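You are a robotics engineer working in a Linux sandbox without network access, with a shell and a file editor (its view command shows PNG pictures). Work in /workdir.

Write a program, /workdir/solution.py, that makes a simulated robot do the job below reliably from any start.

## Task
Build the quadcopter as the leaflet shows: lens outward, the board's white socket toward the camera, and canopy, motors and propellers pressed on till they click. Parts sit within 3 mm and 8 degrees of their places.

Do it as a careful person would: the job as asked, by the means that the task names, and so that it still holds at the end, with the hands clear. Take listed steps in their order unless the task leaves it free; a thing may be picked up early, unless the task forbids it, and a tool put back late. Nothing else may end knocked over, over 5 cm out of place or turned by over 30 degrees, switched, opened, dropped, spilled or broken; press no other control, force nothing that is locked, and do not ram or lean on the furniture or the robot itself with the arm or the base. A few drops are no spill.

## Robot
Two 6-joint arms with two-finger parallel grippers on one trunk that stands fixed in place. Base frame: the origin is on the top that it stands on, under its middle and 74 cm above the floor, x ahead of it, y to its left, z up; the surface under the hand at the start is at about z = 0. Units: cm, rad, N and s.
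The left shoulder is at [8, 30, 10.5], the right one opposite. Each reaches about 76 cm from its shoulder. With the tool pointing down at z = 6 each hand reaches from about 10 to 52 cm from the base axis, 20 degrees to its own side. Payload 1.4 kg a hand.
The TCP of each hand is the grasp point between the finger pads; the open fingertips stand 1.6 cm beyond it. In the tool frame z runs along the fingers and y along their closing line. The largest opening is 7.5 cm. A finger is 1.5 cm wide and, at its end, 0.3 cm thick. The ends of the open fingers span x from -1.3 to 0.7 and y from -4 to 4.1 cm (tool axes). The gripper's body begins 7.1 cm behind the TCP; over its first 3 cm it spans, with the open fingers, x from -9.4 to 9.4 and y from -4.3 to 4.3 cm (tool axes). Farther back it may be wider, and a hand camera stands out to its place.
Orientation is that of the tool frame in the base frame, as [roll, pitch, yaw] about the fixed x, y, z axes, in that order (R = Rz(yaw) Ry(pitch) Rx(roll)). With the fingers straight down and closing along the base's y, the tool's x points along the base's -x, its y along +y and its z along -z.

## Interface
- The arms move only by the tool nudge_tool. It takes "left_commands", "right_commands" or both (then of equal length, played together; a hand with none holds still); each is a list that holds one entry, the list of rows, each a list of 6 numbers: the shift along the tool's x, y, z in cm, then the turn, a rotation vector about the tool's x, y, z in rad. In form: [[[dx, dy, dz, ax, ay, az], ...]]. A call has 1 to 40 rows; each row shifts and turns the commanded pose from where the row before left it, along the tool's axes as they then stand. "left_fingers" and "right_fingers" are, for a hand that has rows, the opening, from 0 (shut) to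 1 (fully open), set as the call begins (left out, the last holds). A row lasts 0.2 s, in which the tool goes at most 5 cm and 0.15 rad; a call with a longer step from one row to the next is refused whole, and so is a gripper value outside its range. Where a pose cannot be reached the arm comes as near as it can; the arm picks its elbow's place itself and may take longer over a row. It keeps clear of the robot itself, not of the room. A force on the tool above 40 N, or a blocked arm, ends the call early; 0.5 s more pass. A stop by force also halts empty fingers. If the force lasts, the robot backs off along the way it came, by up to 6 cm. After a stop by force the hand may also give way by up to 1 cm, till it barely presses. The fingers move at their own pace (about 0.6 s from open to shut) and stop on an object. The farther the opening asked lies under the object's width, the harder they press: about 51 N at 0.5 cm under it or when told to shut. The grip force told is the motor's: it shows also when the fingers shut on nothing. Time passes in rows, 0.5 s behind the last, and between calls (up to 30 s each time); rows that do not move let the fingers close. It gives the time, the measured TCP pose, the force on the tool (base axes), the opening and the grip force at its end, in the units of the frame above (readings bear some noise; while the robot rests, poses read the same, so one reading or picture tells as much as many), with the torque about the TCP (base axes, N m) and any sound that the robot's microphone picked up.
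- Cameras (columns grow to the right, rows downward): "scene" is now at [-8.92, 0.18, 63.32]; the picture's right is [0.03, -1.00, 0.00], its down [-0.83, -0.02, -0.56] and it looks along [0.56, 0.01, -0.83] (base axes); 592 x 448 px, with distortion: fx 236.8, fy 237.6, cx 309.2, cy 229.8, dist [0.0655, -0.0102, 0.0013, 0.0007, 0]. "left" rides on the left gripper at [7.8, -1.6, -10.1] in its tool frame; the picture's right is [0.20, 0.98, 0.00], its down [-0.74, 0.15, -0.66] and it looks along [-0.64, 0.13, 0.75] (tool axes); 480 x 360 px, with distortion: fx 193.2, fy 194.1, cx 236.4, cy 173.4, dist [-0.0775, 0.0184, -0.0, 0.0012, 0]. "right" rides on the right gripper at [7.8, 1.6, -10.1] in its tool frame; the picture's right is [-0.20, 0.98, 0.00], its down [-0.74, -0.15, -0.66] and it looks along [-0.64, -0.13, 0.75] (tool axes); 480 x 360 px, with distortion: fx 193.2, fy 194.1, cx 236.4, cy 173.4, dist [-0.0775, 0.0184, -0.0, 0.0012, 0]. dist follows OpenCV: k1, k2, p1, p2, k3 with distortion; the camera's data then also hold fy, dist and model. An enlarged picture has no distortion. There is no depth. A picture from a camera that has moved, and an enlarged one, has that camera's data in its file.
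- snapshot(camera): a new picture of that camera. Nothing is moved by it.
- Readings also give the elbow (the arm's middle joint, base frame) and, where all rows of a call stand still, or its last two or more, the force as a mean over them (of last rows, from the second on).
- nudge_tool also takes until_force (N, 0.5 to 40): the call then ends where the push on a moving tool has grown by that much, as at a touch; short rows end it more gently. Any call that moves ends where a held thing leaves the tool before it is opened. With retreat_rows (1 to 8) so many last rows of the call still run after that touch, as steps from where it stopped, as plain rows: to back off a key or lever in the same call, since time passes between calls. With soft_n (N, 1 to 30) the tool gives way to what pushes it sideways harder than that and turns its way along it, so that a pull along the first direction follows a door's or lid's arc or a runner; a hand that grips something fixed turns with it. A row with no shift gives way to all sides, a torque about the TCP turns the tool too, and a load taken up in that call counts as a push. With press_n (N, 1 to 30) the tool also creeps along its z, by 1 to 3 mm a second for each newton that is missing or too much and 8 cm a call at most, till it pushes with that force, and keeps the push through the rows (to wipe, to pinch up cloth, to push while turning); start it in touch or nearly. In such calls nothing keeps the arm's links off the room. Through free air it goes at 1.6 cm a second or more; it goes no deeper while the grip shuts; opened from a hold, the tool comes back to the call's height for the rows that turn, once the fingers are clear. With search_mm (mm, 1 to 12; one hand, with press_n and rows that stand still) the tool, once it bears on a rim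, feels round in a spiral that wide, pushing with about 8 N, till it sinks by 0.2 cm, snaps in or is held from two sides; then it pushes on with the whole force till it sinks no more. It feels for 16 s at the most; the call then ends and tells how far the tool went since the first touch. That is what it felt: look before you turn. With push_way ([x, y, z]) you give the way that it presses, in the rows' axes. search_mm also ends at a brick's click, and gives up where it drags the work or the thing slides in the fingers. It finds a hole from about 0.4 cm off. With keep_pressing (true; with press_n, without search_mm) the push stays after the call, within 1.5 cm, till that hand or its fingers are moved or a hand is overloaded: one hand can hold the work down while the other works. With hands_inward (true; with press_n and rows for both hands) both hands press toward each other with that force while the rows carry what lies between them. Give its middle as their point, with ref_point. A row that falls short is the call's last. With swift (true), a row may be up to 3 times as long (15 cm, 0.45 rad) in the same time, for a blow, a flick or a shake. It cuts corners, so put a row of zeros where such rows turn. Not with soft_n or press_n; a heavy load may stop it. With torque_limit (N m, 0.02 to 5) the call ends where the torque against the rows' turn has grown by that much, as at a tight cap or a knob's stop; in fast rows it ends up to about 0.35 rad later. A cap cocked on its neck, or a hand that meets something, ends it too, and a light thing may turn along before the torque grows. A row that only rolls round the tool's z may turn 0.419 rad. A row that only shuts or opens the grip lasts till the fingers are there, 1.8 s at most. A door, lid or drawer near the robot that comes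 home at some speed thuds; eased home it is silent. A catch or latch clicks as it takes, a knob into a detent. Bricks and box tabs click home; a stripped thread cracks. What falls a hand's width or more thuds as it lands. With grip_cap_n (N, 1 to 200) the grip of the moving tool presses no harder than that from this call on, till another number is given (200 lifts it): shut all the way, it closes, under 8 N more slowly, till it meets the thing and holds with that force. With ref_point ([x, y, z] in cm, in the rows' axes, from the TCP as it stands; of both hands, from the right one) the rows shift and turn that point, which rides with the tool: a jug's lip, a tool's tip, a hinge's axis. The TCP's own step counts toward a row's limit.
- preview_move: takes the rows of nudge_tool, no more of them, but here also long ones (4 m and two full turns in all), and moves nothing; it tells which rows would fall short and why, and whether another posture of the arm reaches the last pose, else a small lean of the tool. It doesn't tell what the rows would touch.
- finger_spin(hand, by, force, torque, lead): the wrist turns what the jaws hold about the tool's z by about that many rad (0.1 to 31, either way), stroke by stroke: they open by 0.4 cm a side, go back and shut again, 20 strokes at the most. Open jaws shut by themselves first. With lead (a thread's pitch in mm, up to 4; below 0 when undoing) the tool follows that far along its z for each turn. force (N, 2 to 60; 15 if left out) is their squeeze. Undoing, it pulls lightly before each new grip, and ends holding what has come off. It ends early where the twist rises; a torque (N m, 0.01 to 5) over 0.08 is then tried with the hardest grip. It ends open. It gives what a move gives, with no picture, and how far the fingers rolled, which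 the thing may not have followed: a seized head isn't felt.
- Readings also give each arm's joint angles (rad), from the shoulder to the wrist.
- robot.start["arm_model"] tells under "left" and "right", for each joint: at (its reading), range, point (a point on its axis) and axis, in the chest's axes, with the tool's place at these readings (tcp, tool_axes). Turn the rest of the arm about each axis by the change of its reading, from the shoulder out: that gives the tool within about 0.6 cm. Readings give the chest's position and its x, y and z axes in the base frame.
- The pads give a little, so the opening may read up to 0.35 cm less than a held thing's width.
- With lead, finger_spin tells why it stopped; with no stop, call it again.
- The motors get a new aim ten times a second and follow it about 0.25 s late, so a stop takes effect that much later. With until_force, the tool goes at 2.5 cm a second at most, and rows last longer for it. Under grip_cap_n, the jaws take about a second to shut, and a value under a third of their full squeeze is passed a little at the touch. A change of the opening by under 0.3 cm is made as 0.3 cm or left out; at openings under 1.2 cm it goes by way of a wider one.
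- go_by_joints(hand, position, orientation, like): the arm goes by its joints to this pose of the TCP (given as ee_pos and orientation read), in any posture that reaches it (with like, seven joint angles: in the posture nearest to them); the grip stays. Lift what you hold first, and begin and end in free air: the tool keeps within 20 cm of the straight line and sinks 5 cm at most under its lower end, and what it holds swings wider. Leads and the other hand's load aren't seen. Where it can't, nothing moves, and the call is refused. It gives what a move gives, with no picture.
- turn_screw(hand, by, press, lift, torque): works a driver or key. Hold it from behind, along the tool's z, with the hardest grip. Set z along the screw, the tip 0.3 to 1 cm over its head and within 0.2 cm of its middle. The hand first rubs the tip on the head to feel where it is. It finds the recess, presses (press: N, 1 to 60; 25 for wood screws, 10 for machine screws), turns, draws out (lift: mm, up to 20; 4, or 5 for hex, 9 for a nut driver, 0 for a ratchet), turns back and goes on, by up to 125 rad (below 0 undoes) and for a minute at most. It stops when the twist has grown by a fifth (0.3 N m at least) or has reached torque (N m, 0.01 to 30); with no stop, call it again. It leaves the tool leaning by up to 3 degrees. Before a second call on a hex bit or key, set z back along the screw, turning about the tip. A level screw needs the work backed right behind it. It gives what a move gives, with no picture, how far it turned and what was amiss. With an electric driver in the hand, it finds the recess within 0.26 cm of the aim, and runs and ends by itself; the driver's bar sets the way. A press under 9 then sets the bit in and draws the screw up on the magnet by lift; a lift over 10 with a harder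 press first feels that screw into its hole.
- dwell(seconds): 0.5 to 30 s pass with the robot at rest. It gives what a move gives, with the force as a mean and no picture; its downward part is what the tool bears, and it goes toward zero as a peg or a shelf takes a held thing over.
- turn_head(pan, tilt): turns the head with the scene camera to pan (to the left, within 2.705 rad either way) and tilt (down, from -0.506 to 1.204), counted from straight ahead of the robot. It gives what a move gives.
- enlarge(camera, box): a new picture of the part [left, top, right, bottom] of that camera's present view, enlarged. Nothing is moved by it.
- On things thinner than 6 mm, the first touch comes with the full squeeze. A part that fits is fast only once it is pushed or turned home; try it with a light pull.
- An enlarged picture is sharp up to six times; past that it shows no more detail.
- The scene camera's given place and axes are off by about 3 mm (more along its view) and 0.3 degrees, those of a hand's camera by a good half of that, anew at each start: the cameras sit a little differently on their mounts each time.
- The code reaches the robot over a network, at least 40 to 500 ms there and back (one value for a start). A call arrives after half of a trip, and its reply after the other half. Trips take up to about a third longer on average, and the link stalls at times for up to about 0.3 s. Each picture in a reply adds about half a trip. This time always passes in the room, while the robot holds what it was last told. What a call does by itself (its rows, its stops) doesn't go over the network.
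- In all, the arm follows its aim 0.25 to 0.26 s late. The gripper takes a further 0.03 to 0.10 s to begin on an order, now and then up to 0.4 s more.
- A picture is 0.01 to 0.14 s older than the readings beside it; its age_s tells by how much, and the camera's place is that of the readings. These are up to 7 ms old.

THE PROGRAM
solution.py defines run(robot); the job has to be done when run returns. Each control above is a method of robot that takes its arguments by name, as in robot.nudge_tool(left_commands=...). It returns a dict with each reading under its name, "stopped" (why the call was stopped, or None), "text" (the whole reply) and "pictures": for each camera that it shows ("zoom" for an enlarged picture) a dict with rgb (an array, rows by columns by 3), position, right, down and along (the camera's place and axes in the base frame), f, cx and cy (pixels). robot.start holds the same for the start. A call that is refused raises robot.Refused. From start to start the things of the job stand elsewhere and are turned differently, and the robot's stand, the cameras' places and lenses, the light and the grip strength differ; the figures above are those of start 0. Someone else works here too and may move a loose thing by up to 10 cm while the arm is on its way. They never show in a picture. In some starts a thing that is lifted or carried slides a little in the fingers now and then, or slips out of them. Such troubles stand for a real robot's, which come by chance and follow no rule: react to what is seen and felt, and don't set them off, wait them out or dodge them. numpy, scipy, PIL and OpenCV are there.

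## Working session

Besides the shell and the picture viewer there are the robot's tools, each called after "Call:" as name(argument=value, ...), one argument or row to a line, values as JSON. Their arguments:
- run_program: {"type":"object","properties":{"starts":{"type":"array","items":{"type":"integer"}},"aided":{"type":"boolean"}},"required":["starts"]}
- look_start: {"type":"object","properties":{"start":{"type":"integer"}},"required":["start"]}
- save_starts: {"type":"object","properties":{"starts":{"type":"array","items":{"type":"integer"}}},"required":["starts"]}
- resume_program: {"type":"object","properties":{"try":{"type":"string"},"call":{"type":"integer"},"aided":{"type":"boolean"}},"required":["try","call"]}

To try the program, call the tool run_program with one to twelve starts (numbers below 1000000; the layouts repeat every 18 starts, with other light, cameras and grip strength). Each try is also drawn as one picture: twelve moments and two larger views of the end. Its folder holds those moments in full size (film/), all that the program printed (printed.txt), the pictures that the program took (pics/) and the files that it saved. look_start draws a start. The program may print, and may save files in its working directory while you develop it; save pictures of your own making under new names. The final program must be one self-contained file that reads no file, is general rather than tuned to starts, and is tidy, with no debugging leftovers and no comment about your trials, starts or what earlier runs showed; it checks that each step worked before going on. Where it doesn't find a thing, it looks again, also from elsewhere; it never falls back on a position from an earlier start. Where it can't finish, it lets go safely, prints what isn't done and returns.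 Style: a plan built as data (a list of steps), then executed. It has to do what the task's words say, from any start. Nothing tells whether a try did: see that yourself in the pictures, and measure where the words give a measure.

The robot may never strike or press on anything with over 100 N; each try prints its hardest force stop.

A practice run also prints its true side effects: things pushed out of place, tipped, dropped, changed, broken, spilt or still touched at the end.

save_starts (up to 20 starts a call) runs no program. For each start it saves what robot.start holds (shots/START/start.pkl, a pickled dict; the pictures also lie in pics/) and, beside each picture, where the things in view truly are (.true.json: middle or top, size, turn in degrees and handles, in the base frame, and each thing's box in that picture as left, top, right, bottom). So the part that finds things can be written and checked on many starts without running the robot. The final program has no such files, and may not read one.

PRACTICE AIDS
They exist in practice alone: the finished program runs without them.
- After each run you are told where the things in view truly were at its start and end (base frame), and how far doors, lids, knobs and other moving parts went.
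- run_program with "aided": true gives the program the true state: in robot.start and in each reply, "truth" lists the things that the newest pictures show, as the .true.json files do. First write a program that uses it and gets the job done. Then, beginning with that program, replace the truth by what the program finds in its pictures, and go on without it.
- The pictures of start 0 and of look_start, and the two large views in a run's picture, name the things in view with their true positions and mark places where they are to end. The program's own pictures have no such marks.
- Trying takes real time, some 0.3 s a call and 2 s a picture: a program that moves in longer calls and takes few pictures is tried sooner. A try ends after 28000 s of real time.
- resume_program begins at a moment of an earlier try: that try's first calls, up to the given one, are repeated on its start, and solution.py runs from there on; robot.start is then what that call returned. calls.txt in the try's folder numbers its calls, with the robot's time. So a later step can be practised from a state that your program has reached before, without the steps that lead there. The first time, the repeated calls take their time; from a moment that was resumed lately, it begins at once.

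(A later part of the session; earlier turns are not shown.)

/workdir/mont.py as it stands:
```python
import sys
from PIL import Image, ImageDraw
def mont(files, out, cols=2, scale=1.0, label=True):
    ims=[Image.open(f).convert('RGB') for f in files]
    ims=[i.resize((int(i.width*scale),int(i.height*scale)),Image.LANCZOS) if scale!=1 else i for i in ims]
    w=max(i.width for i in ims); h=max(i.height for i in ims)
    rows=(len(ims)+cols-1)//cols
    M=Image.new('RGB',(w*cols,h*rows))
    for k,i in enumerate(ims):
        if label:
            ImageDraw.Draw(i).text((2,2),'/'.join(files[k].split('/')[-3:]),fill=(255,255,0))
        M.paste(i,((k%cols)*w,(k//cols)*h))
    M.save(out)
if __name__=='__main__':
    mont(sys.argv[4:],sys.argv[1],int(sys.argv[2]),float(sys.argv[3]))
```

View /workdir/tmp/a.png

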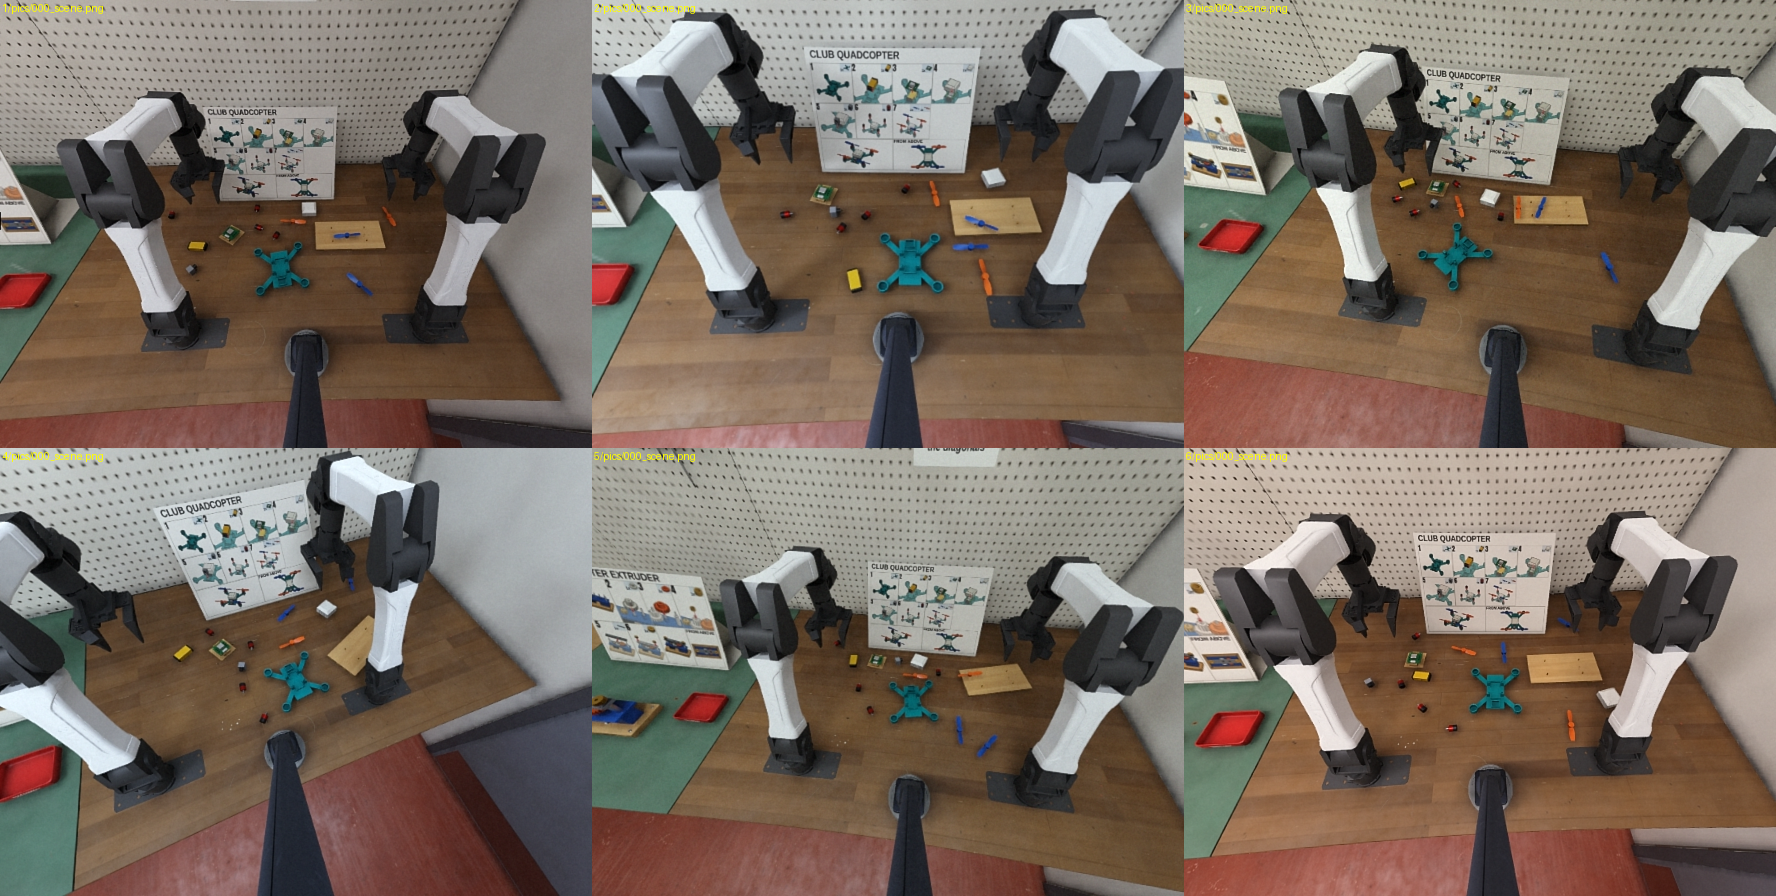

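View /workdir/tmp/b.png

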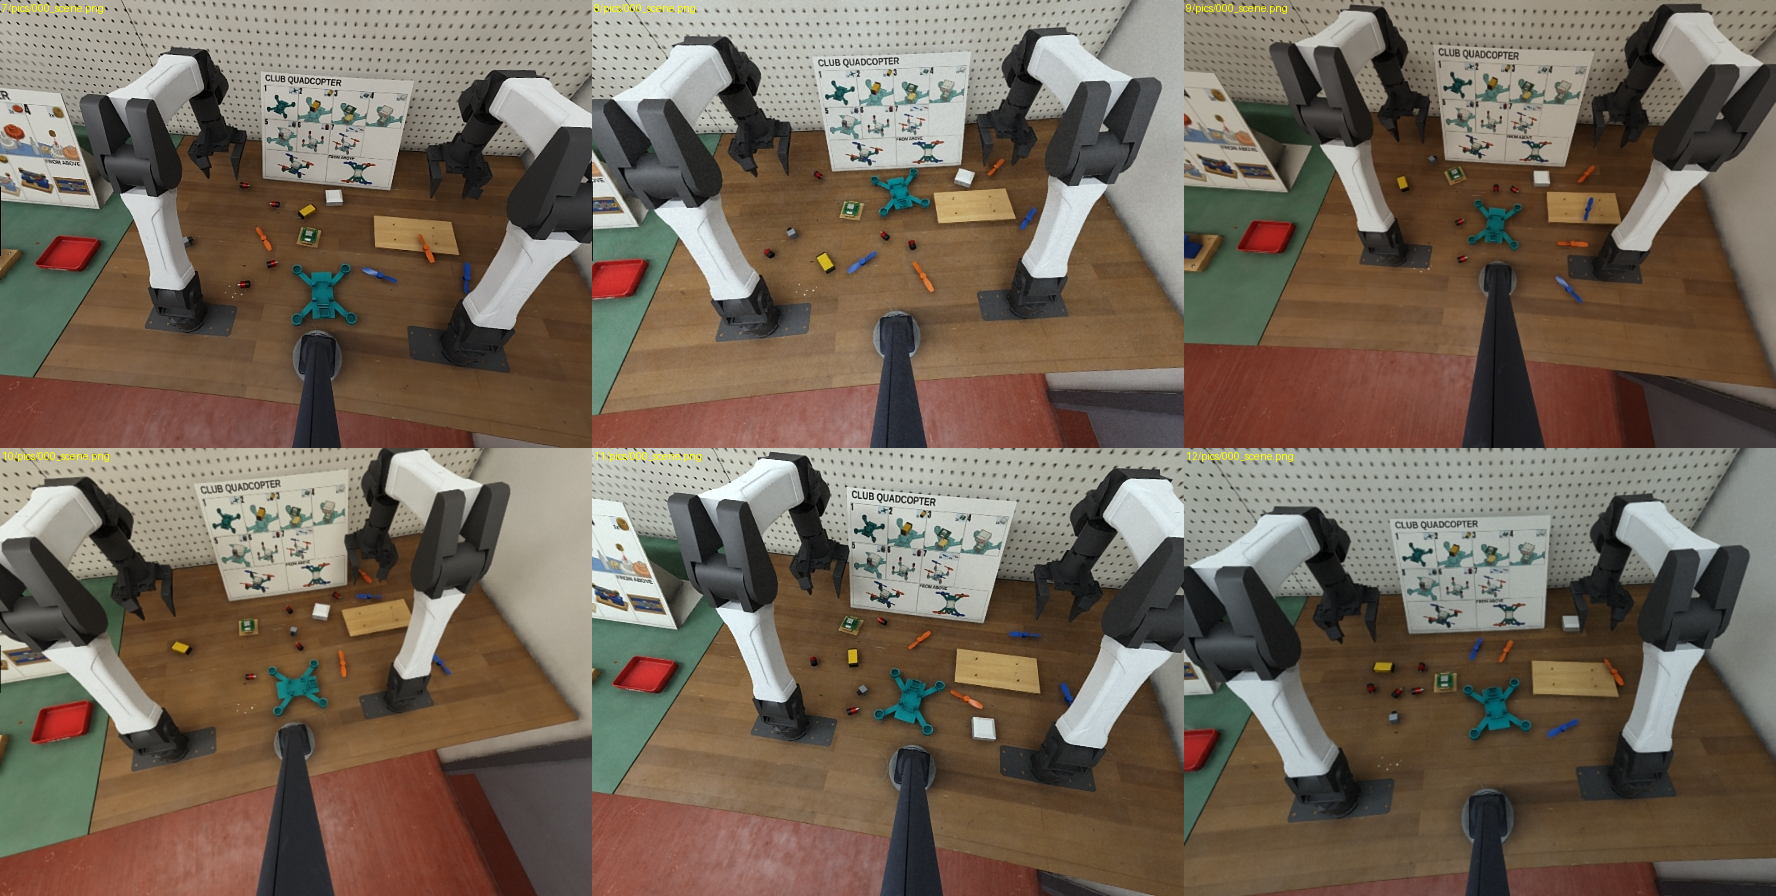

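View /workdir/tmp/c.png

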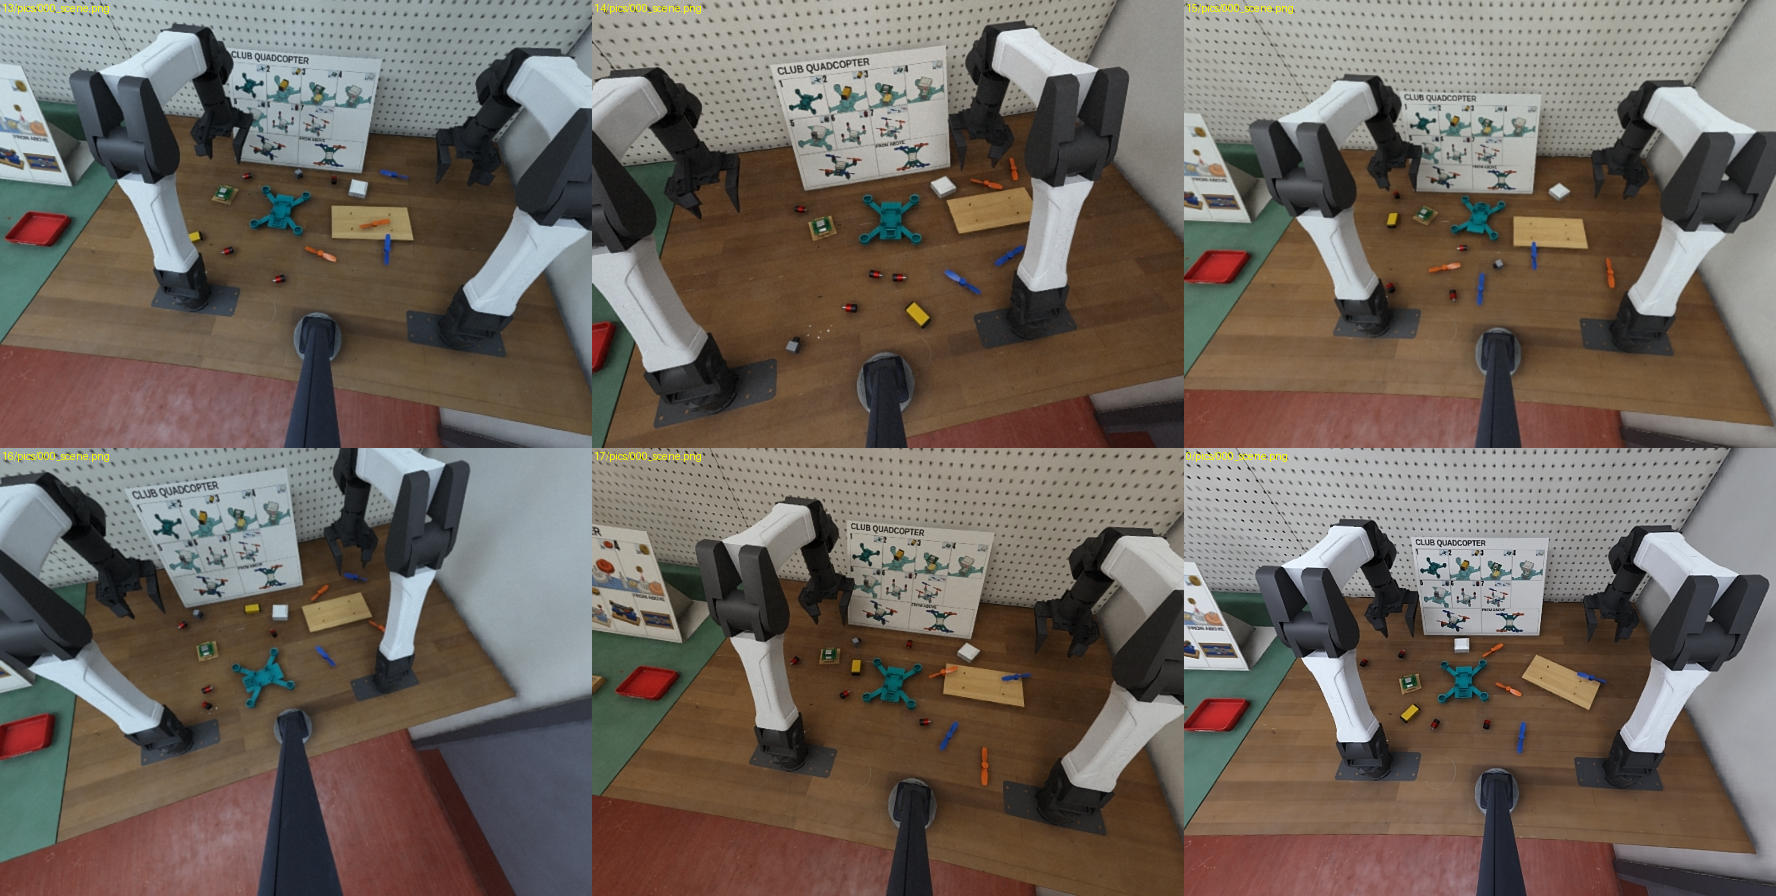

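```bash
cd /workdir; cat > solution.py <<'EOF'
import time, os, numpy as np
def run(robot):
    print(os.getcwd(), os.cpu_count())
    def T(name, **k):
        t=time.time()
        r=getattr(robot,name)(**k)
        print(name, '%.2fs'%(time.time()-t), 'clock',r.get('clock'), list(r.get('pictures',{}).keys()), r.get('stopped'))
        return r
    r=T('nudge_tool', left_commands=[[[0,0,-2,0,0,0]]*3])
    print(r['text'])
    print({k:v for k,v in r.items() if k not in('pictures','text','truth')})
    r=T('nudge_tool', left_commands=[[[0,0,0,0,0,0]]*3])
    r=T('nudge_tool', left_commands=[[[0,0,0,0,0,0]]*30])
    r=T('dwell', seconds=0.5)
    print(r['text'])
    r=T('snapshot', camera='left')
    print(r['text'])
    r=T('enlarge', camera='left', box=[140,110,340,260])
    r=T('preview_move', left_commands=[[[0,30,0,0,0,0]]])
    print(r)
    r=T('go_by_joints', hand='left', position=[30,10,15], orientation=[np.pi,0,np.pi/2])
    print(r['text'])
    r=T('enlarge', camera='scene', box=[180,100,380,250])
    r=T('go_by_joints', hand='left', position=[25,5,12], orientation=[np.pi,np.pi/2,np.pi/2])
    print(r['text'])
    r=T('snapshot', camera='scene')
    r=T('enlarge', camera='scene', box=[180,140,380,290])
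    r=T('turn_head', pan=0, tilt=0.1)
    print(r['text'])
    r=T('snapshot', camera='scene')
    r=T('enlarge', camera='scene', box=[200,150,400,300])
EOF
```

```text
(no output)
```

Call:
run_program(
  starts=[5],
  aided=true,
)

```text
start 5: the program ran to its end; ended at 16 s after 15 calls; force stops 0; side effects: none; picture: runs/003_start5/film.png
truly, at the start (base frame, cm): quadcopter frame middle [27.8, 1.4, 2.0], turned 99.0 degrees; flight battery middle [43.3, 25.0, 0.8], turned -83.0 degrees; flight board middle [44.4, 16.3, 1.9], turned -97.0 degrees; flight camera middle [44.9, 7.9, 1.2], turned 23.0 degrees; quadcopter motor middle [41.7, -7.0, 0.9], turned 3.0 degrees; quadcopter motor middle [51.4, 34.0, 0.9], turned 148.0 degrees; quadcopter motor middle [23.0, 14.4, 0.9], turned -145.0 degrees; quadcopter motor middle [31.7, 20.4, 0.9], turned 2.0 degrees; orange propeller middle [39.1, 1.3, 0.6], turned 89.0 degrees; blue propeller middle [20.2, -13.7, 0.6], turned -178.0 degrees; orange propeller middle [41.3, -18.1, 1.5], turned 105.0 degrees; blue propeller middle [16.2, -21.3, 0.6], turned -41.0 degrees; white canopy middle [45.7, 0.4, 1.3], turned 71.0 degrees; propeller board middle [40.7, -26.5, 0.8], turned -75.0 degrees; board rest middle [44.4, 16.3, 0.7], turned -97.0 degrees; quadcopter leaflet middle [60.9, 0.0, 13.3], turned -90.0 degrees
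truly, at the end (base frame, cm): quadcopter frame middle [27.8, 1.4, 2.0], turned 99.0 degrees; flight battery middle [43.3, 25.0, 0.8], turned -83.0 degrees; flight board middle [44.4, 16.3, 1.9], turned -97.0 degrees; flight camera middle [44.9, 7.9, 1.2], turned 23.0 degrees; quadcopter motor middle [41.7, -7.0, 0.9], turned 3.0 degrees; quadcopter motor middle [51.4, 34.0, 0.9], turned 148.0 degrees; quadcopter motor middle [31.7, 20.4, 0.9], turned 2.0 degrees; orange propeller middle [39.1, 1.3, 0.6], turned 89.0 degrees; orange propeller middle [41.3, -18.1, 1.5], turned 105.0 degrees; white canopy middle [45.7, 0.4, 1.3], turned 71.0 degrees; propeller board middle [40.7, -26.5, 0.8], turned -75.0 degrees; board rest middle [44.4, 16.3, 0.7], turned -97.0 degrees; quadcopter leaflet middle [60.9, 0.0, 13.3], turned -90.0 degrees
p_z': [0.0, 26.5]}], 'pictures': {}}
go_by_joints 1.16s clock 11.5 [] None
clock: 11.5
left_ee_pos: [29.96, 9.93, 14.96]
left_orientation: [-3.137, 0.004, 1.578]
left_wrist_force: [0.2, -0.8, -0.2]
left_torque: [-0.01, -0.01, 0.03]
left_width: 7.5
left_finger_force: 0.0
left_joint angles: [0.792, 0.279, 0.0, 1.408, 1.456, 1.566, -0.771]
left_elbow: [12.52, 23.41, 35.9]
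right_ee_pos: [39.87, -29.74, 13.12]
right_orientation: [3.137, 0.003, 3.135]
right_wrist_force: [0.4, 1.1, 0.6]
right_torque: [-0.03, 0.0, 0.04]
right_width: 7.5
right_finger_force: 0.0
right_joint angles: [0.003, 0.433, 0.0, 1.271, 1.435, 1.566, 0.012]
right_elbow: [19.1, -29.9, 34.49]
chest position: [0.0, -0.01, 10.49]
chest axes: [[1.0, 0.0, 0.0], [0.0, 1.0, 0.0], [0.0, 0.0, 1.0]]
head pan, tilt: [0.119, 0.932]
enlarge 0.87s clock None ['zoom'] None
go_by_joints 2.73s clock 13.4 [] None
clock: 13.4
left_ee_pos: [25.08, 5.0, 11.9]
left_orientation: [-2.726, 1.566, 1.993]
left_wrist_force: [0.7, -1.1, -0.2]
left_torque: [-0.02, 0.0, 0.02]
left_width: 7.5
left_finger_force: 0.1
left_joint angles: [0.415, -0.147, 0.0, 2.88, -1.15, 0.422, -0.01]
left_elbow: [4.29, 30.72, 36.61]
right_ee_pos: [39.87, -29.72, 13.11]
right_orientation: [3.137, 0.003, 3.135]
right_wrist_force: [-0.7, -0.9, -0.1]
right_torque: [-0.01, 0.01, 0.04]
right_width: 7.5
right_finger_force: 0.2
right_joint angles: [0.005, 0.433, 0.0, 1.271, 1.435, 1.566, 0.012]
right_elbow: [19.1, -29.9, 34.49]
chest position: [0.0, -0.01, 10.49]
chest axes: [[1.0, 0.0, 0.0], [0.0, 1.0, 0.0], [0.0, 0.0, 1.0]]
head pan, tilt: [0.119, 0.932]
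snapshot 1.02s clock None ['scene'] None
enlarge 1.05s clock None ['zoom'] None
turn_head 2.16s clock 15.3 [] None
clock: 15.3
left_ee_pos: [25.08, 5.0, 11.89]
left_orientation: [-2.669, 1.564, 2.051]
left_wrist_force: [0.9, -0.9, -2.0]
left_torque: [0.03, -0.02, 0.0]
left_width: 7.5
left_finger_force: 0.1
left_joint angles: [0.415, -0.147, 0.0, 2.882, -1.15, 0.422, -0.01]
left_elbow: [4.29, 30.72, 36.61]
right_ee_pos: [39.87, -29.72, 13.11]
right_orientation: [3.137, 0.003, 3.135]
right_wrist_force: [-0.2, -0.5, 0.3]
right_torque: [-0.01, -0.02, -0.01]
right_width: 7.5
right_finger_force: 0.0
right_joint angles: [0.005, 0.433, 0.0, 1.271, 1.435, 1.566, 0.012]
right_elbow: [19.1, -29.9, 34.49]
chest position: [0.0, -0.01, 10.49]
chest axes: [[1.0, 0.0, 0.0], [0.0, 1.0, 0.0], [0.0, 0.0, 1.0]]
head pan, tilt: [-0.002, 0.098]
snapshot 0.87s clock None ['scene'] None
enlarge 0.74s clock None ['zoom'] None
```

```bash
cd /workdir; cat runs/*_start5/printed.txt; ls runs/*_start5/pics
```

```text
/workdir/runs/003_start5 2
nudge_tool 0.98s clock 1.0 [] None
clock: 1.0
left_ee_pos: [39.88, 29.71, 15.53]
left_orientation: [-3.136, 0.012, -3.138]
left_wrist_force: [-1.1, 0.3, -1.5]
left_torque: [0.0, -0.01, -0.02]
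left_width: 7.5
left_finger_force: 0.1
left_joint angles: [0.005, 0.443, 0.0, 1.157, 1.529, 1.566, 0.009]
left_elbow: [19.32, 29.9, 34.3]
left hand out of reach, approached as far as the arm can: row 2 (row 2: joint 4 at its end (1 is at the shoulder); short by 0.9 cm and 0.0 rad)
right_ee_pos: [39.87, -29.72, 13.12]
right_orientation: [3.137, 0.003, 3.135]
right_wrist_force: [-0.5, 0.6, 0.4]
right_torque: [0.0, -0.01, 0.0]
right_width: 7.5
right_finger_force: 0.1
right_joint angles: [0.005, 0.435, 0.0, 1.271, 1.435, 1.566, 0.012]
right_elbow: [19.1, -29.9, 34.49]
left joints allow a turn about the tool's z of: [2.094, -2.094]
chest position: [0.0, -0.01, 10.49]
chest axes: [[1.0, 0.0, 0.0], [0.0, 1.0, 0.0], [0.0, 0.0, 1.0]]
head pan, tilt: [0.119, 0.932]
{'stopped': None, 'clock': 1.0, 'left_ee_pos': [39.88, 29.71, 15.53], 'left_orientation': [-3.136, 0.012, -3.138], 'left_wrist_force': [-1.1, 0.3, -1.5], 'left_torque': [0.0, -0.01, -0.02], 'left_width': 7.5, 'left_finger_force': 0.1, 'left_joint angles': [0.005, 0.443, 0.0, 1.157, 1.529, 1.566, 0.009], 'left_elbow': [19.32, 29.9, 34.3], 'left hand out of reach, approached as far as the arm can': 'row 2 (row 2: joint 4 at its end (1 is at the shoulder); short by 0.9 cm and 0.0 rad)', 'right_ee_pos': [39.87, -29.72, 13.12], 'right_orientation': [3.137, 0.003, 3.135], 'right_wrist_force': [-0.5, 0.6, 0.4], 'right_torque': [0.0, -0.01, 0.0], 'right_width': 7.5, 'right_finger_force': 0.1, 'right_joint angles': [0.005, 0.435, 0.0, 1.271, 1.435, 1.566, 0.012], 'right_elbow': [19.1, -29.9, 34.49], "left joints allow a turn about the tool's z of": [2.094, -2.094], 'chest position': [0.0, -0.01, 10.49], 'chest axes': [[1.0, 0.0, 0.0], [0.0, 1.0, 0.0], [0.0, 0.0, 1.0]], 'head pan, tilt': [0.119, 0.932]}
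nudge_tool 1.70s clock 2.2 [] None
nudge_tool 7.06s clock 8.8 [] None
dwell 1.96s clock 9.8 [] None
clock: 9.8
left_ee_pos: [39.92, 29.71, 15.54]
left_orientation: [-3.136, 0.012, -3.138]
left_wrist_force: [-1.1, 0.5, -1.7]
left_mean force: [-1.01, 0.24, -0.59]
left_torque: [0.0, -0.01, -0.05]
left_width: 7.5
left_finger_force: 0.1
left_joint angles: [0.005, 0.445, 0.0, 1.155, 1.529, 1.566, 0.009]
left_elbow: [19.39, 29.89, 34.29]
right_ee_pos: [39.87, -29.72, 13.11]
right_orientation: [3.137, 0.003, 3.135]
right_wrist_force: [-0.9, 0.9, -0.6]
right_mean force: [-0.11, -0.2, 0.1]
right_torque: [0.02, 0.01, 0.02]
right_width: 7.5
right_finger_force: 0.1
right_joint angles: [0.005, 0.435, 0.0, 1.271, 1.435, 1.566, 0.012]
right_elbow: [19.1, -29.9, 34.49]
chest position: [0.0, -0.01, 10.49]
chest axes: [[1.0, 0.0, 0.0], [0.0, 1.0, 0.0], [0.0, 0.0, 1.0]]
head pan, tilt: [0.119, 0.932]
snapshot 0.69s clock None ['left'] None
taken
enlarge 0.86s clock None ['zoom'] None
preview_move 0.17s clock None [] None
{'stopped': None, 'text': 'left hand would fall short: row 1 (row 1: joint 4 at its end (1 is at the shoulder); short by 21.0 cm and 0.0 rad; no clear posture reaches the last pose from here; it does with the tool turned by [0.192, -0.192, 0.0] rad about the base axes)', 'left hand would fall short': 'row 1 (row 1: joint 4 at its end (1 is at the shoulder); short by 21.0 cm and 0.0 rad; no clear posture reaches the last pose from here; it does with the tool turned by [0.192, -0.192, 0.0] rad about the base axes)', 'truth': [{'name': 'quadcopter frame', 'centre': [27.8, 1.4, 2.0], 'size': [14.8, 14.8, 4.0], 'yaw': 99.0, 'tilt': 0, 'foot_top_z': [0.0, 4.1]}, {'name': 'flight battery', 'centre': [43.3, 25.0, 0.8], 'size': [2.5, 5.5, 1.6], 'yaw': -83.0, 'tilt': 0, 'foot_top_z':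 [0.0, 1.6]}, {'name': 'flight board', 'centre': [44.4, 16.3, 1.9], 'size': [4.4, 4.4, 1.2], 'yaw': -97.0, 'tilt': 0, 'foot_top_z': [1.3, 2.5]}, {'name': 'flight camera', 'centre': [44.9, 7.9, 1.2], 'size': [1.9, 2.6, 2.4], 'yaw': 23.0, 'tilt': 0, 'foot_top_z': [0.0, 2.4]}, {'name': 'quadcopter motor', 'centre': [41.7, -7.0, 0.9], 'size': [1.8, 1.8, 3.0], 'yaw': 3.0, 'tilt': 90, 'foot_top_z': [0.0, 1.8]}, {'name': 'quadcopter motor', 'centre': [51.4, 34.0, 0.9], 'size': [1.8, 1.8, 3.0], 'yaw': 148.0, 'tilt': 90, 'foot_top_z': [0.0, 1.8]}, {'name': 'quadcopter motor', 'centre': [23.0, 14.4, 0.9], 'size': [1.8, 1.8, 3.0], 'yaw': -145.0, 'tilt': 90, 'foot_top_z': [0.0, 1.8]}, {'name': 'quadcopter motor', 'centre': [31.7, 20.4, 0.9], 'size': [1.8, 1.8, 3.0], 'yaw': 2.0, 'tilt': 90, 'foot_top_z': [0.0, 1.8]}, {'name': 'orange propeller', 'centre': [39.1, 1.3, 0.6], 'size': [8.8, 1.5, 1.1], 'yaw': 89.0, 'tilt': 0, 'foot_top_z': [0.0, 1.1]}, {'name': 'blue propeller', 'centre': [20.2, -13.7, 0.6], 'size': [8.8, 1.5, 1.1], 'yaw': -178.0, 'tilt': 0, 'foot_top_z': [0.0, 1.1]}, {'name': 'orange propeller', 'centre': [41.3, -18.1, 1.5], 'size': [8.8, 1.5, 1.1], 'yaw': 105.0, 'tilt': 1, 'foot_top_z': [0.8, 2.1]}, {'name': 'blue propeller', 'centre': [16.2, -21.3, 0.6], 'size': [8.8, 1.5, 1.1], 'yaw': -41.0, 'tilt': 0, 'foot_top_z': [0.0, 1.1]}, {'name': 'white canopy', 'centre': [45.7, 0.4, 1.3], 'size': [5.0, 5.0, 2.5], 'yaw': 71.0, 'tilt': 0, 'foot_top_z': [0.0, 2.5]}, {'name': 'propeller board', 'centre': [40.7, -26.5, 0.8], 'size': [22.0, 11.0, 1.5], 'yaw': -75.0, 'tilt': 0, 'foot_top_z': [0.0, 1.5]}, {'name': 'board rest', 'centre': [44.4, 16.3, 0.7], 'size': [6.0, 6.0, 1.3], 'yaw': -97.0, 'tilt': 0, 'foot_top_z': [0.0, 1.3]}, {'name': 'quadcopter leaflet', 'centre': [60.9, 0.0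, 13.3], 'size': [42.0, 19.3, 26.5], 'yaw': -90.0, 'tilt': 0, 'foot_top_z': [0.0, 26.5]}], 'pictures': {}}
go_by_joints 1.16s clock 11.5 [] None
clock: 11.5
left_ee_pos: [29.96, 9.93, 14.96]
left_orientation: [-3.137, 0.004, 1.578]
left_wrist_force: [0.2, -0.8, -0.2]
left_torque: [-0.01, -0.01, 0.03]
left_width: 7.5
left_finger_force: 0.0
left_joint angles: [0.792, 0.279, 0.0, 1.408, 1.456, 1.566, -0.771]
left_elbow: [12.52, 23.41, 35.9]
right_ee_pos: [39.87, -29.74, 13.12]
right_orientation: [3.137, 0.003, 3.135]
right_wrist_force: [0.4, 1.1, 0.6]
right_torque: [-0.03, 0.0, 0.04]
right_width: 7.5
right_finger_force: 0.0
right_joint angles: [0.003, 0.433, 0.0, 1.271, 1.435, 1.566, 0.012]
right_elbow: [19.1, -29.9, 34.49]
chest position: [0.0, -0.01, 10.49]
chest axes: [[1.0, 0.0, 0.0], [0.0, 1.0, 0.0], [0.0, 0.0, 1.0]]
head pan, tilt: [0.119, 0.932]
enlarge 0.87s clock None ['zoom'] None
go_by_joints 2.73s clock 13.4 [] None
clock: 13.4
left_ee_pos: [25.08, 5.0, 11.9]
left_orientation: [-2.726, 1.566, 1.993]
left_wrist_force: [0.7, -1.1, -0.2]
left_torque: [-0.02, 0.0, 0.02]
left_width: 7.5
left_finger_force: 0.1
left_joint angles: [0.415, -0.147, 0.0, 2.88, -1.15, 0.422, -0.01]
left_elbow: [4.29, 30.72, 36.61]
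right_ee_pos: [39.87, -29.72, 13.11]
right_orientation: [3.137, 0.003, 3.135]
right_wrist_force: [-0.7, -0.9, -0.1]
right_torque: [-0.01, 0.01, 0.04]
right_width: 7.5
right_finger_force: 0.2
right_joint angles: [0.005, 0.433, 0.0, 1.271, 1.435, 1.566, 0.012]
right_elbow: [19.1, -29.9, 34.49]
chest position: [0.0, -0.01, 10.49]
chest axes: [[1.0, 0.0, 0.0], [0.0, 1.0, 0.0], [0.0, 0.0, 1.0]]
head pan, tilt: [0.119, 0.932]
snapshot 1.02s clock None ['scene'] None
enlarge 1.05s clock None ['zoom'] None
turn_head 2.16s clock 15.3 [] None
clock: 15.3
left_ee_pos: [25.08, 5.0, 11.89]
left_orientation: [-2.669, 1.564, 2.051]
left_wrist_force: [0.9, -0.9, -2.0]
left_torque: [0.03, -0.02, 0.0]
left_width: 7.5
left_finger_force: 0.1
left_joint angles: [0.415, -0.147, 0.0, 2.882, -1.15, 0.422, -0.01]
left_elbow: [4.29, 30.72, 36.61]
right_ee_pos: [39.87, -29.72, 13.11]
right_orientation: [3.137, 0.003, 3.135]
right_wrist_force: [-0.2, -0.5, 0.3]
right_torque: [-0.01, -0.02, -0.01]
right_width: 7.5
right_finger_force: 0.0
right_joint angles: [0.005, 0.433, 0.0, 1.271, 1.435, 1.566, 0.012]
right_elbow: [19.1, -29.9, 34.49]
chest position: [0.0, -0.01, 10.49]
chest axes: [[1.0, 0.0, 0.0], [0.0, 1.0, 0.0], [0.0, 0.0, 1.0]]
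head pan, tilt: [-0.002, 0.098]
snapshot 0.87s clock None ['scene'] None
enlarge 0.74s clock None ['zoom'] None
000_left.json
000_left.png
000_right.json
000_right.png
000_scene.json
000_scene.png
006_left.json
006_left.png
007_zoom.json
007_zoom.png
010_zoom.json
010_zoom.png
012_scene.json
012_scene.png
013_zoom.json
013_zoom.png
015_scene.json
015_scene.png
016_zoom.json
016_zoom.png
```

```bash
cd /workdir; python3 mont.py tmp/a.png 2 1 runs/003_start5/pics/{007_zoom,010_zoom,013_zoom,016_zoom}.png
```

```text
(no output)
```

View /workdir/tmp/a.png

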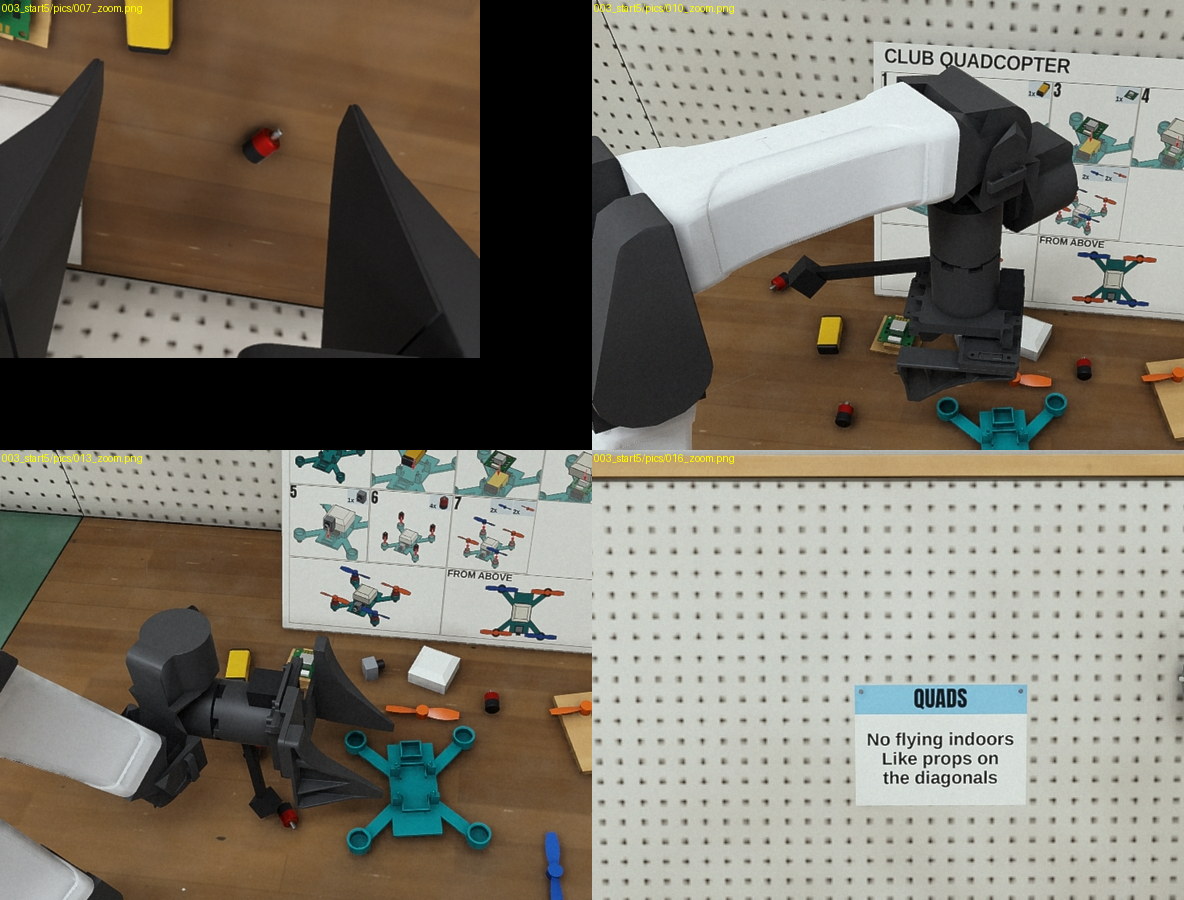

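View /workdir/runs/003_start5/film.png

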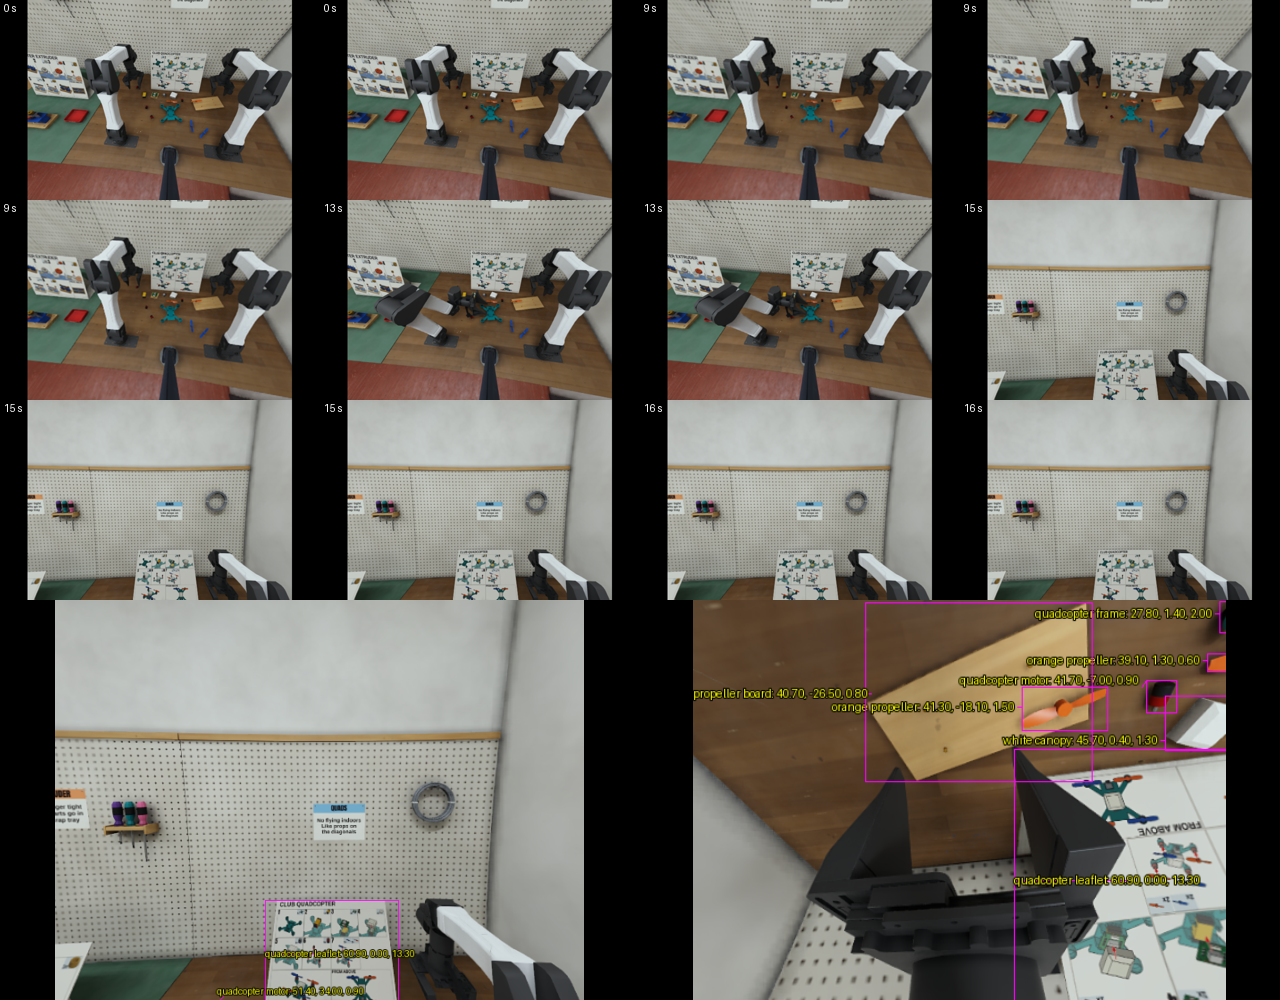

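```bash
cd /workdir; python3 - <<'EOF'
import json
from PIL import Image
M=Image.new('RGB',(6*300,3*150))
for s in range(18):
    d=json.load(open(f'shots/{s}/pics/000_scene.true.json'))
    b=[t for t in d['things'] if 'leaflet' in t['name']][0]['box']
    im=Image.open(f'shots/{s}/pics/000_scene.png')
    w=b[2]-b[0];h=b[3]-b[1]
    c=im.crop((b[0]+w*0.45,b[1]+h*0.6,b[2],b[3])).resize((300,150),Image.LANCZOS)
    M.paste(c,((s%6)*300,(s//6)*150))
M.save('tmp/a.png')
import pickle
for s in range(18):
    st=pickle.load(open(f'shots/{s}/start.pkl','rb'))
    p=st['pictures']
    am=st['arm_model']
    print(s,p['scene']['position'],p['scene']['f'],p['scene']['rgb'].shape,p['left']['f'],p['right']['f'],st['head pan, tilt'],am['left']['point'][0],am['right']['point'][0],st['chest position'],st['left_ee_pos'])
print({k:v for k,v in p['left'].items() if k!='rgb'})
EOF
```

```text
0 [-8.92  0.18 63.32] 236.8 (448, 592, 3) 193.2 193.2 [0.026, 0.979] [6.0, 30.0, -4.09] [6.0, -30.0, -4.09] [-0.01, -0.01, 10.5] [39.89, 29.74, 13.22]
1 [-8.69 -0.2  63.59] 230.4 (448, 592, 3) 193.2 193.2 [-0.026, 0.942] [6.0, 30.0, -4.09] [6.0, -30.0, -4.09] [-0.0, 0.02, 10.48] [39.86, 29.75, 13.2]
2 [-9.29 -0.1  62.91] 277.1 (448, 592, 3) 193.2 193.2 [-0.014, 1.04] [6.0, 30.0, -4.09] [6.0, -30.0, -4.09] [0.0, 0.0, 10.49] [39.9, 29.74, 13.37]
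3 [-9.05  1.1  63.26] 253.1 (448, 592, 3) 193.2 193.2 [0.157, 0.988] [6.0, 30.0, -4.09] [6.0, -30.0, -4.09] [-0.0, -0.02, 10.5] [39.84, 29.71, 13.44]
4 [-10.19  -2.33  62.47] 226.7 (448, 592, 3) 193.2 193.2 [-0.382, 1.108] [6.0, 30.0, -4.09] [6.0, -30.0, -4.09] [-0.01, 0.01, 10.5] [39.95, 29.71, 11.67]
5 [-8.67  0.87 63.67] 218.3 (448, 592, 3) 193.2 193.2 [0.119, 0.932] [6.0, 30.0, -4.09] [6.0, -30.0, -4.09] [0.0, -0.01, 10.49] [39.91, 29.75, 12.35]
6 [-9.03 -0.33 63.19] 238.8 (448, 592, 3) 193.2 193.2 [-0.047, 0.998] [6.0, 30.0, -4.09] [6.0, -30.0, -4.09] [-0.02, -0.01, 10.49] [39.87, 29.78, 13.56]
7 [-8.92  0.77 63.35] 260.1 (448, 592, 3) 193.2 193.2 [0.108, 0.976] [6.0, 30.0, -4.09] [6.0, -30.0, -4.09] [0.01, -0.0, 10.48] [39.89, 29.75, 13.44]
8 [-9.23 -0.45 62.98] 260.4 (448, 592, 3) 193.2 193.2 [-0.066, 1.03] [6.0, 30.0, -4.09] [6.0, -30.0, -4.09] [-0.0, -0.0, 10.5] [39.84, 29.73, 13.53]
9 [-10.24   0.45  62.07] 217.2 (448, 592, 3) 193.2 193.2 [0.077, 1.175] [6.0, 30.0, -4.09] [6.0, -30.0, -4.09] [0.0, 0.01, 10.5] [40.01, 29.73, 10.87]
10 [-10.06  -1.27  62.31] 231.2 (448, 592, 3) 193.2 193.2 [-0.209, 1.133] [6.0, 30.0, -4.09] [6.0, -30.0, -4.09] [0.01, -0.01, 10.49] [39.9, 29.74, 12.06]
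11 [-9.64  0.98 62.64] 255.6 (448, 592, 3) 193.2 193.2 [0.154, 1.08] [6.0, 30.0, -4.09] [6.0, -30.0, -4.09] [0.01, -0.02, 10.5] [39.69, 29.74, 12.51]
12 [-8.85 -0.4  63.4 ] 277.2 (448, 592, 3) 193.2 193.2 [-0.056, 0.969] [6.0, 30.0, -4.09] [6.0, -30.0, -4.09] [0.01, -0.01, 10.49] [39.66, 29.7, 13.16]
13 [-9.25  0.93 63.01] 257.5 (448, 592, 3) 193.2 193.2 [0.136, 1.025] [6.0, 30.0, -4.09] [6.0, -30.0, -4.09] [-0.0, -0.01, 10.49] [39.71, 29.78, 13.67]
14 [-9.01 -1.43 63.38] 303.7 (448, 592, 3) 193.2 193.2 [-0.202, 0.972] [6.0, 30.0, -4.09] [6.0, -30.0, -4.09] [0.02, -0.0, 10.5] [39.97, 29.69, 11.12]
15 [-8.82  0.4  63.45] 242.5 (448, 592, 3) 193.2 193.2 [0.054, 0.962] [6.0, 30.0, -4.09] [6.0, -30.0, -4.09] [-0.01, 0.0, 10.49] [39.68, 29.74, 13.26]
16 [-10.45  -1.62  62.06] 215.5 (448, 592, 3) 193.2 193.2 [-0.283, 1.175] [6.0, 30.0, -4.09] [6.0, -30.0, -4.09] [-0.01, 0.01, 10.52] [39.7, 29.76, 13.27]
17 [-9.04  1.25 63.31] 253.5 (448, 592, 3) 193.2 193.2 [0.178, 0.981] [6.0, 30.0, -4.09] [6.0, -30.0, -4.09] [0.01, -0.01, 10.5] [39.85, 29.7, 13.54]
{'position': array([31.97, 28.16, 23.65]), 'right': array([-0.2069,  0.9783, -0.0086]), 'down': array([0.7356, 0.1613, 0.658 ]), 'along': array([ 0.6452,  0.1297, -0.753 ]), 'f': 193.2, 'cx': 236.4, 'cy': 173.4, 'fy': 194.1, 'dist': array([-0.0775,  0.0184, -0.    ,  0.0012,  0.    ]), 'model': 'radial', 'age_s': 0.052}
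```

View /workdir/tmp/a.png

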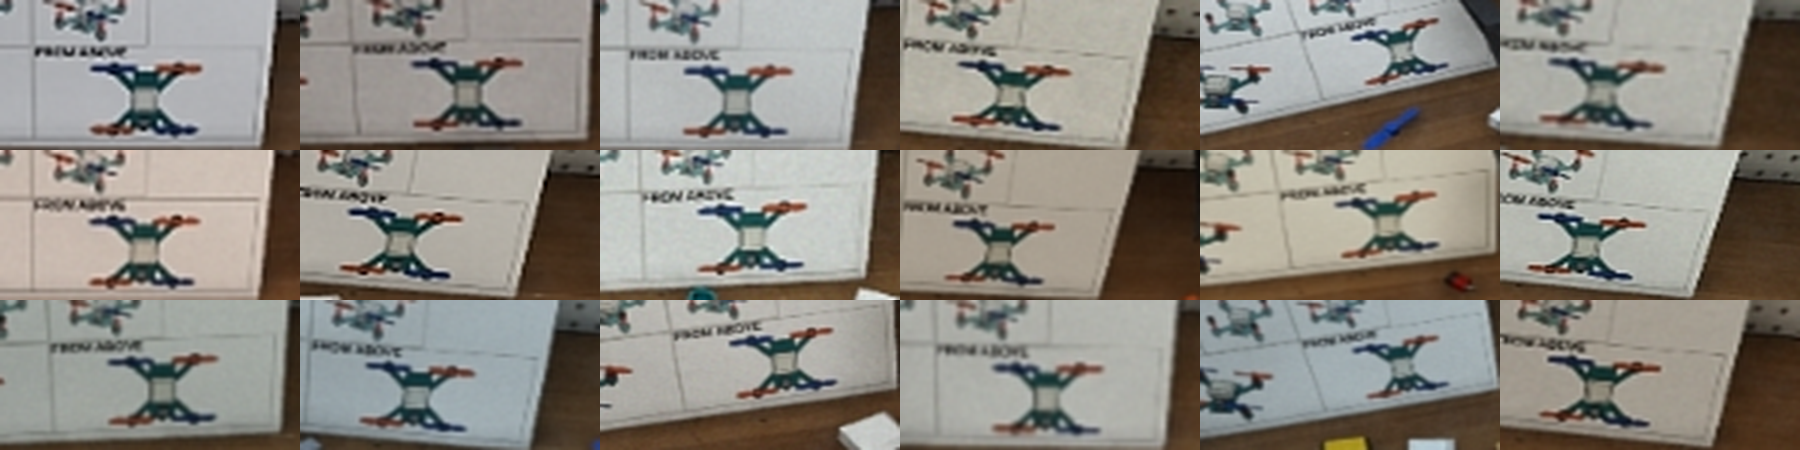

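```bash
cd /workdir; python3 - <<'EOF'
import pickle, numpy as np
from scipy.spatial.transform import Rotation as Rot
np.set_printoptions(precision=3,suppress=True)
for side in('left','right'):
  acc=[]
  for s in range(18):
    am=pickle.load(open(f'shots/{s}/start.pkl','rb'))['arm_model'][side]
    P=np.array(am['point']);A=np.array(am['axis']);tcp=np.array(am['tcp']);R=np.array(am['tool_axes']).T
    ref=np.array([0,0,0,np.pi/2,0,np.pi/2,0])
    for j in range(7):
        if j==2: continue
        r=Rot.from_rotvec(A[j]/np.linalg.norm(A[j])*(ref[j]-am['at'][j])).as_matrix()
        p=P[j].copy()
        P[j+1:]=(P[j+1:]-p)@r.T+p;A[j+1:]=A[j+1:]@r.T;tcp=r@(tcp-p)+p;R=r@R
    acc.append(np.vstack([P,A,tcp,R.T]))
  acc=np.array(acc);print(side);print(np.hstack([acc.mean(0),acc.std(0)]))
  print(am['range'])
EOF
```

```text
left
[[ 6.    30.    -4.09   0.     0.     0.   ]
 [ 8.    29.998 -0.     0.     0.001  0.   ]
 [ 8.    29.998 -0.     0.     0.001  0.   ]
 [ 7.998 29.998 26.402  0.003  0.003  0.003]
 [32.5   29.998 32.403  0.004  0.002  0.003]
 [39.9   30.001 36.351  0.005  0.003  0.006]
 [43.431 30.    32.401  0.004  0.003  0.005]
 [ 0.     0.    -1.     0.     0.     0.   ]
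 [-0.     1.     0.     0.     0.     0.   ]
 [ 0.     0.     0.     0.     0.     0.   ]
 [-0.     1.    -0.     0.     0.     0.   ]
 [-0.     1.     0.     0.     0.     0.   ]
 [ 0.    -0.     1.     0.     0.     0.   ]
 [-1.     0.    -0.     0.     0.     0.   ]
 [56.53  30.001 28.     0.004  0.005  0.007]
 [ 0.     0.    -1.     0.     0.     0.   ]
 [-0.     1.     0.     0.     0.     0.   ]
 [ 1.    -0.     0.     0.     0.     0.   ]]
[[-2.58309, 3.01942], [-1.53589, 2.05949], [0.0, 0.0], [0.03491, 3.05433], [-1.53589, 1.53589], [0.03491, 3.10669], [-2.05949, 2.05949]]
right
[[  6.    -30.     -4.09    0.      0.      0.   ]
 [  8.    -29.998   0.      0.      0.001   0.   ]
 [  8.    -29.998   0.      0.      0.001   0.   ]
 [  7.999 -29.998  26.404   0.003   0.003   0.002]
 [ 32.498 -29.999  32.403   0.004   0.003   0.004]
 [ 39.898 -30.002  36.354   0.005   0.003   0.006]
 [ 43.427 -30.001  32.404   0.004   0.003   0.006]
 [  0.      0.      1.      0.      0.      0.   ]
 [  0.      1.      0.      0.      0.      0.   ]
 [  0.      0.      0.      0.      0.      0.   ]
 [  0.      1.      0.      0.      0.      0.   ]
 [  0.      1.      0.      0.      0.      0.   ]
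 [  0.     -0.     -1.      0.      0.      0.   ]
 [  1.     -0.      0.      0.      0.      0.   ]
 [ 56.529 -30.002  28.004   0.005   0.004   0.006]
 [  0.     -0.     -1.      0.      0.      0.   ]
 [  0.      1.     -0.      0.      0.      0.   ]
 [  1.     -0.      0.      0.      0.      0.   ]]
[[-2.58309, 3.01942], [-1.53589, 2.05949], [0.0, 0.0], [0.03491, 3.05433], [-1.53589, 1.53589], [0.03491, 3.10669], [-2.05949, 2.05949]]
```

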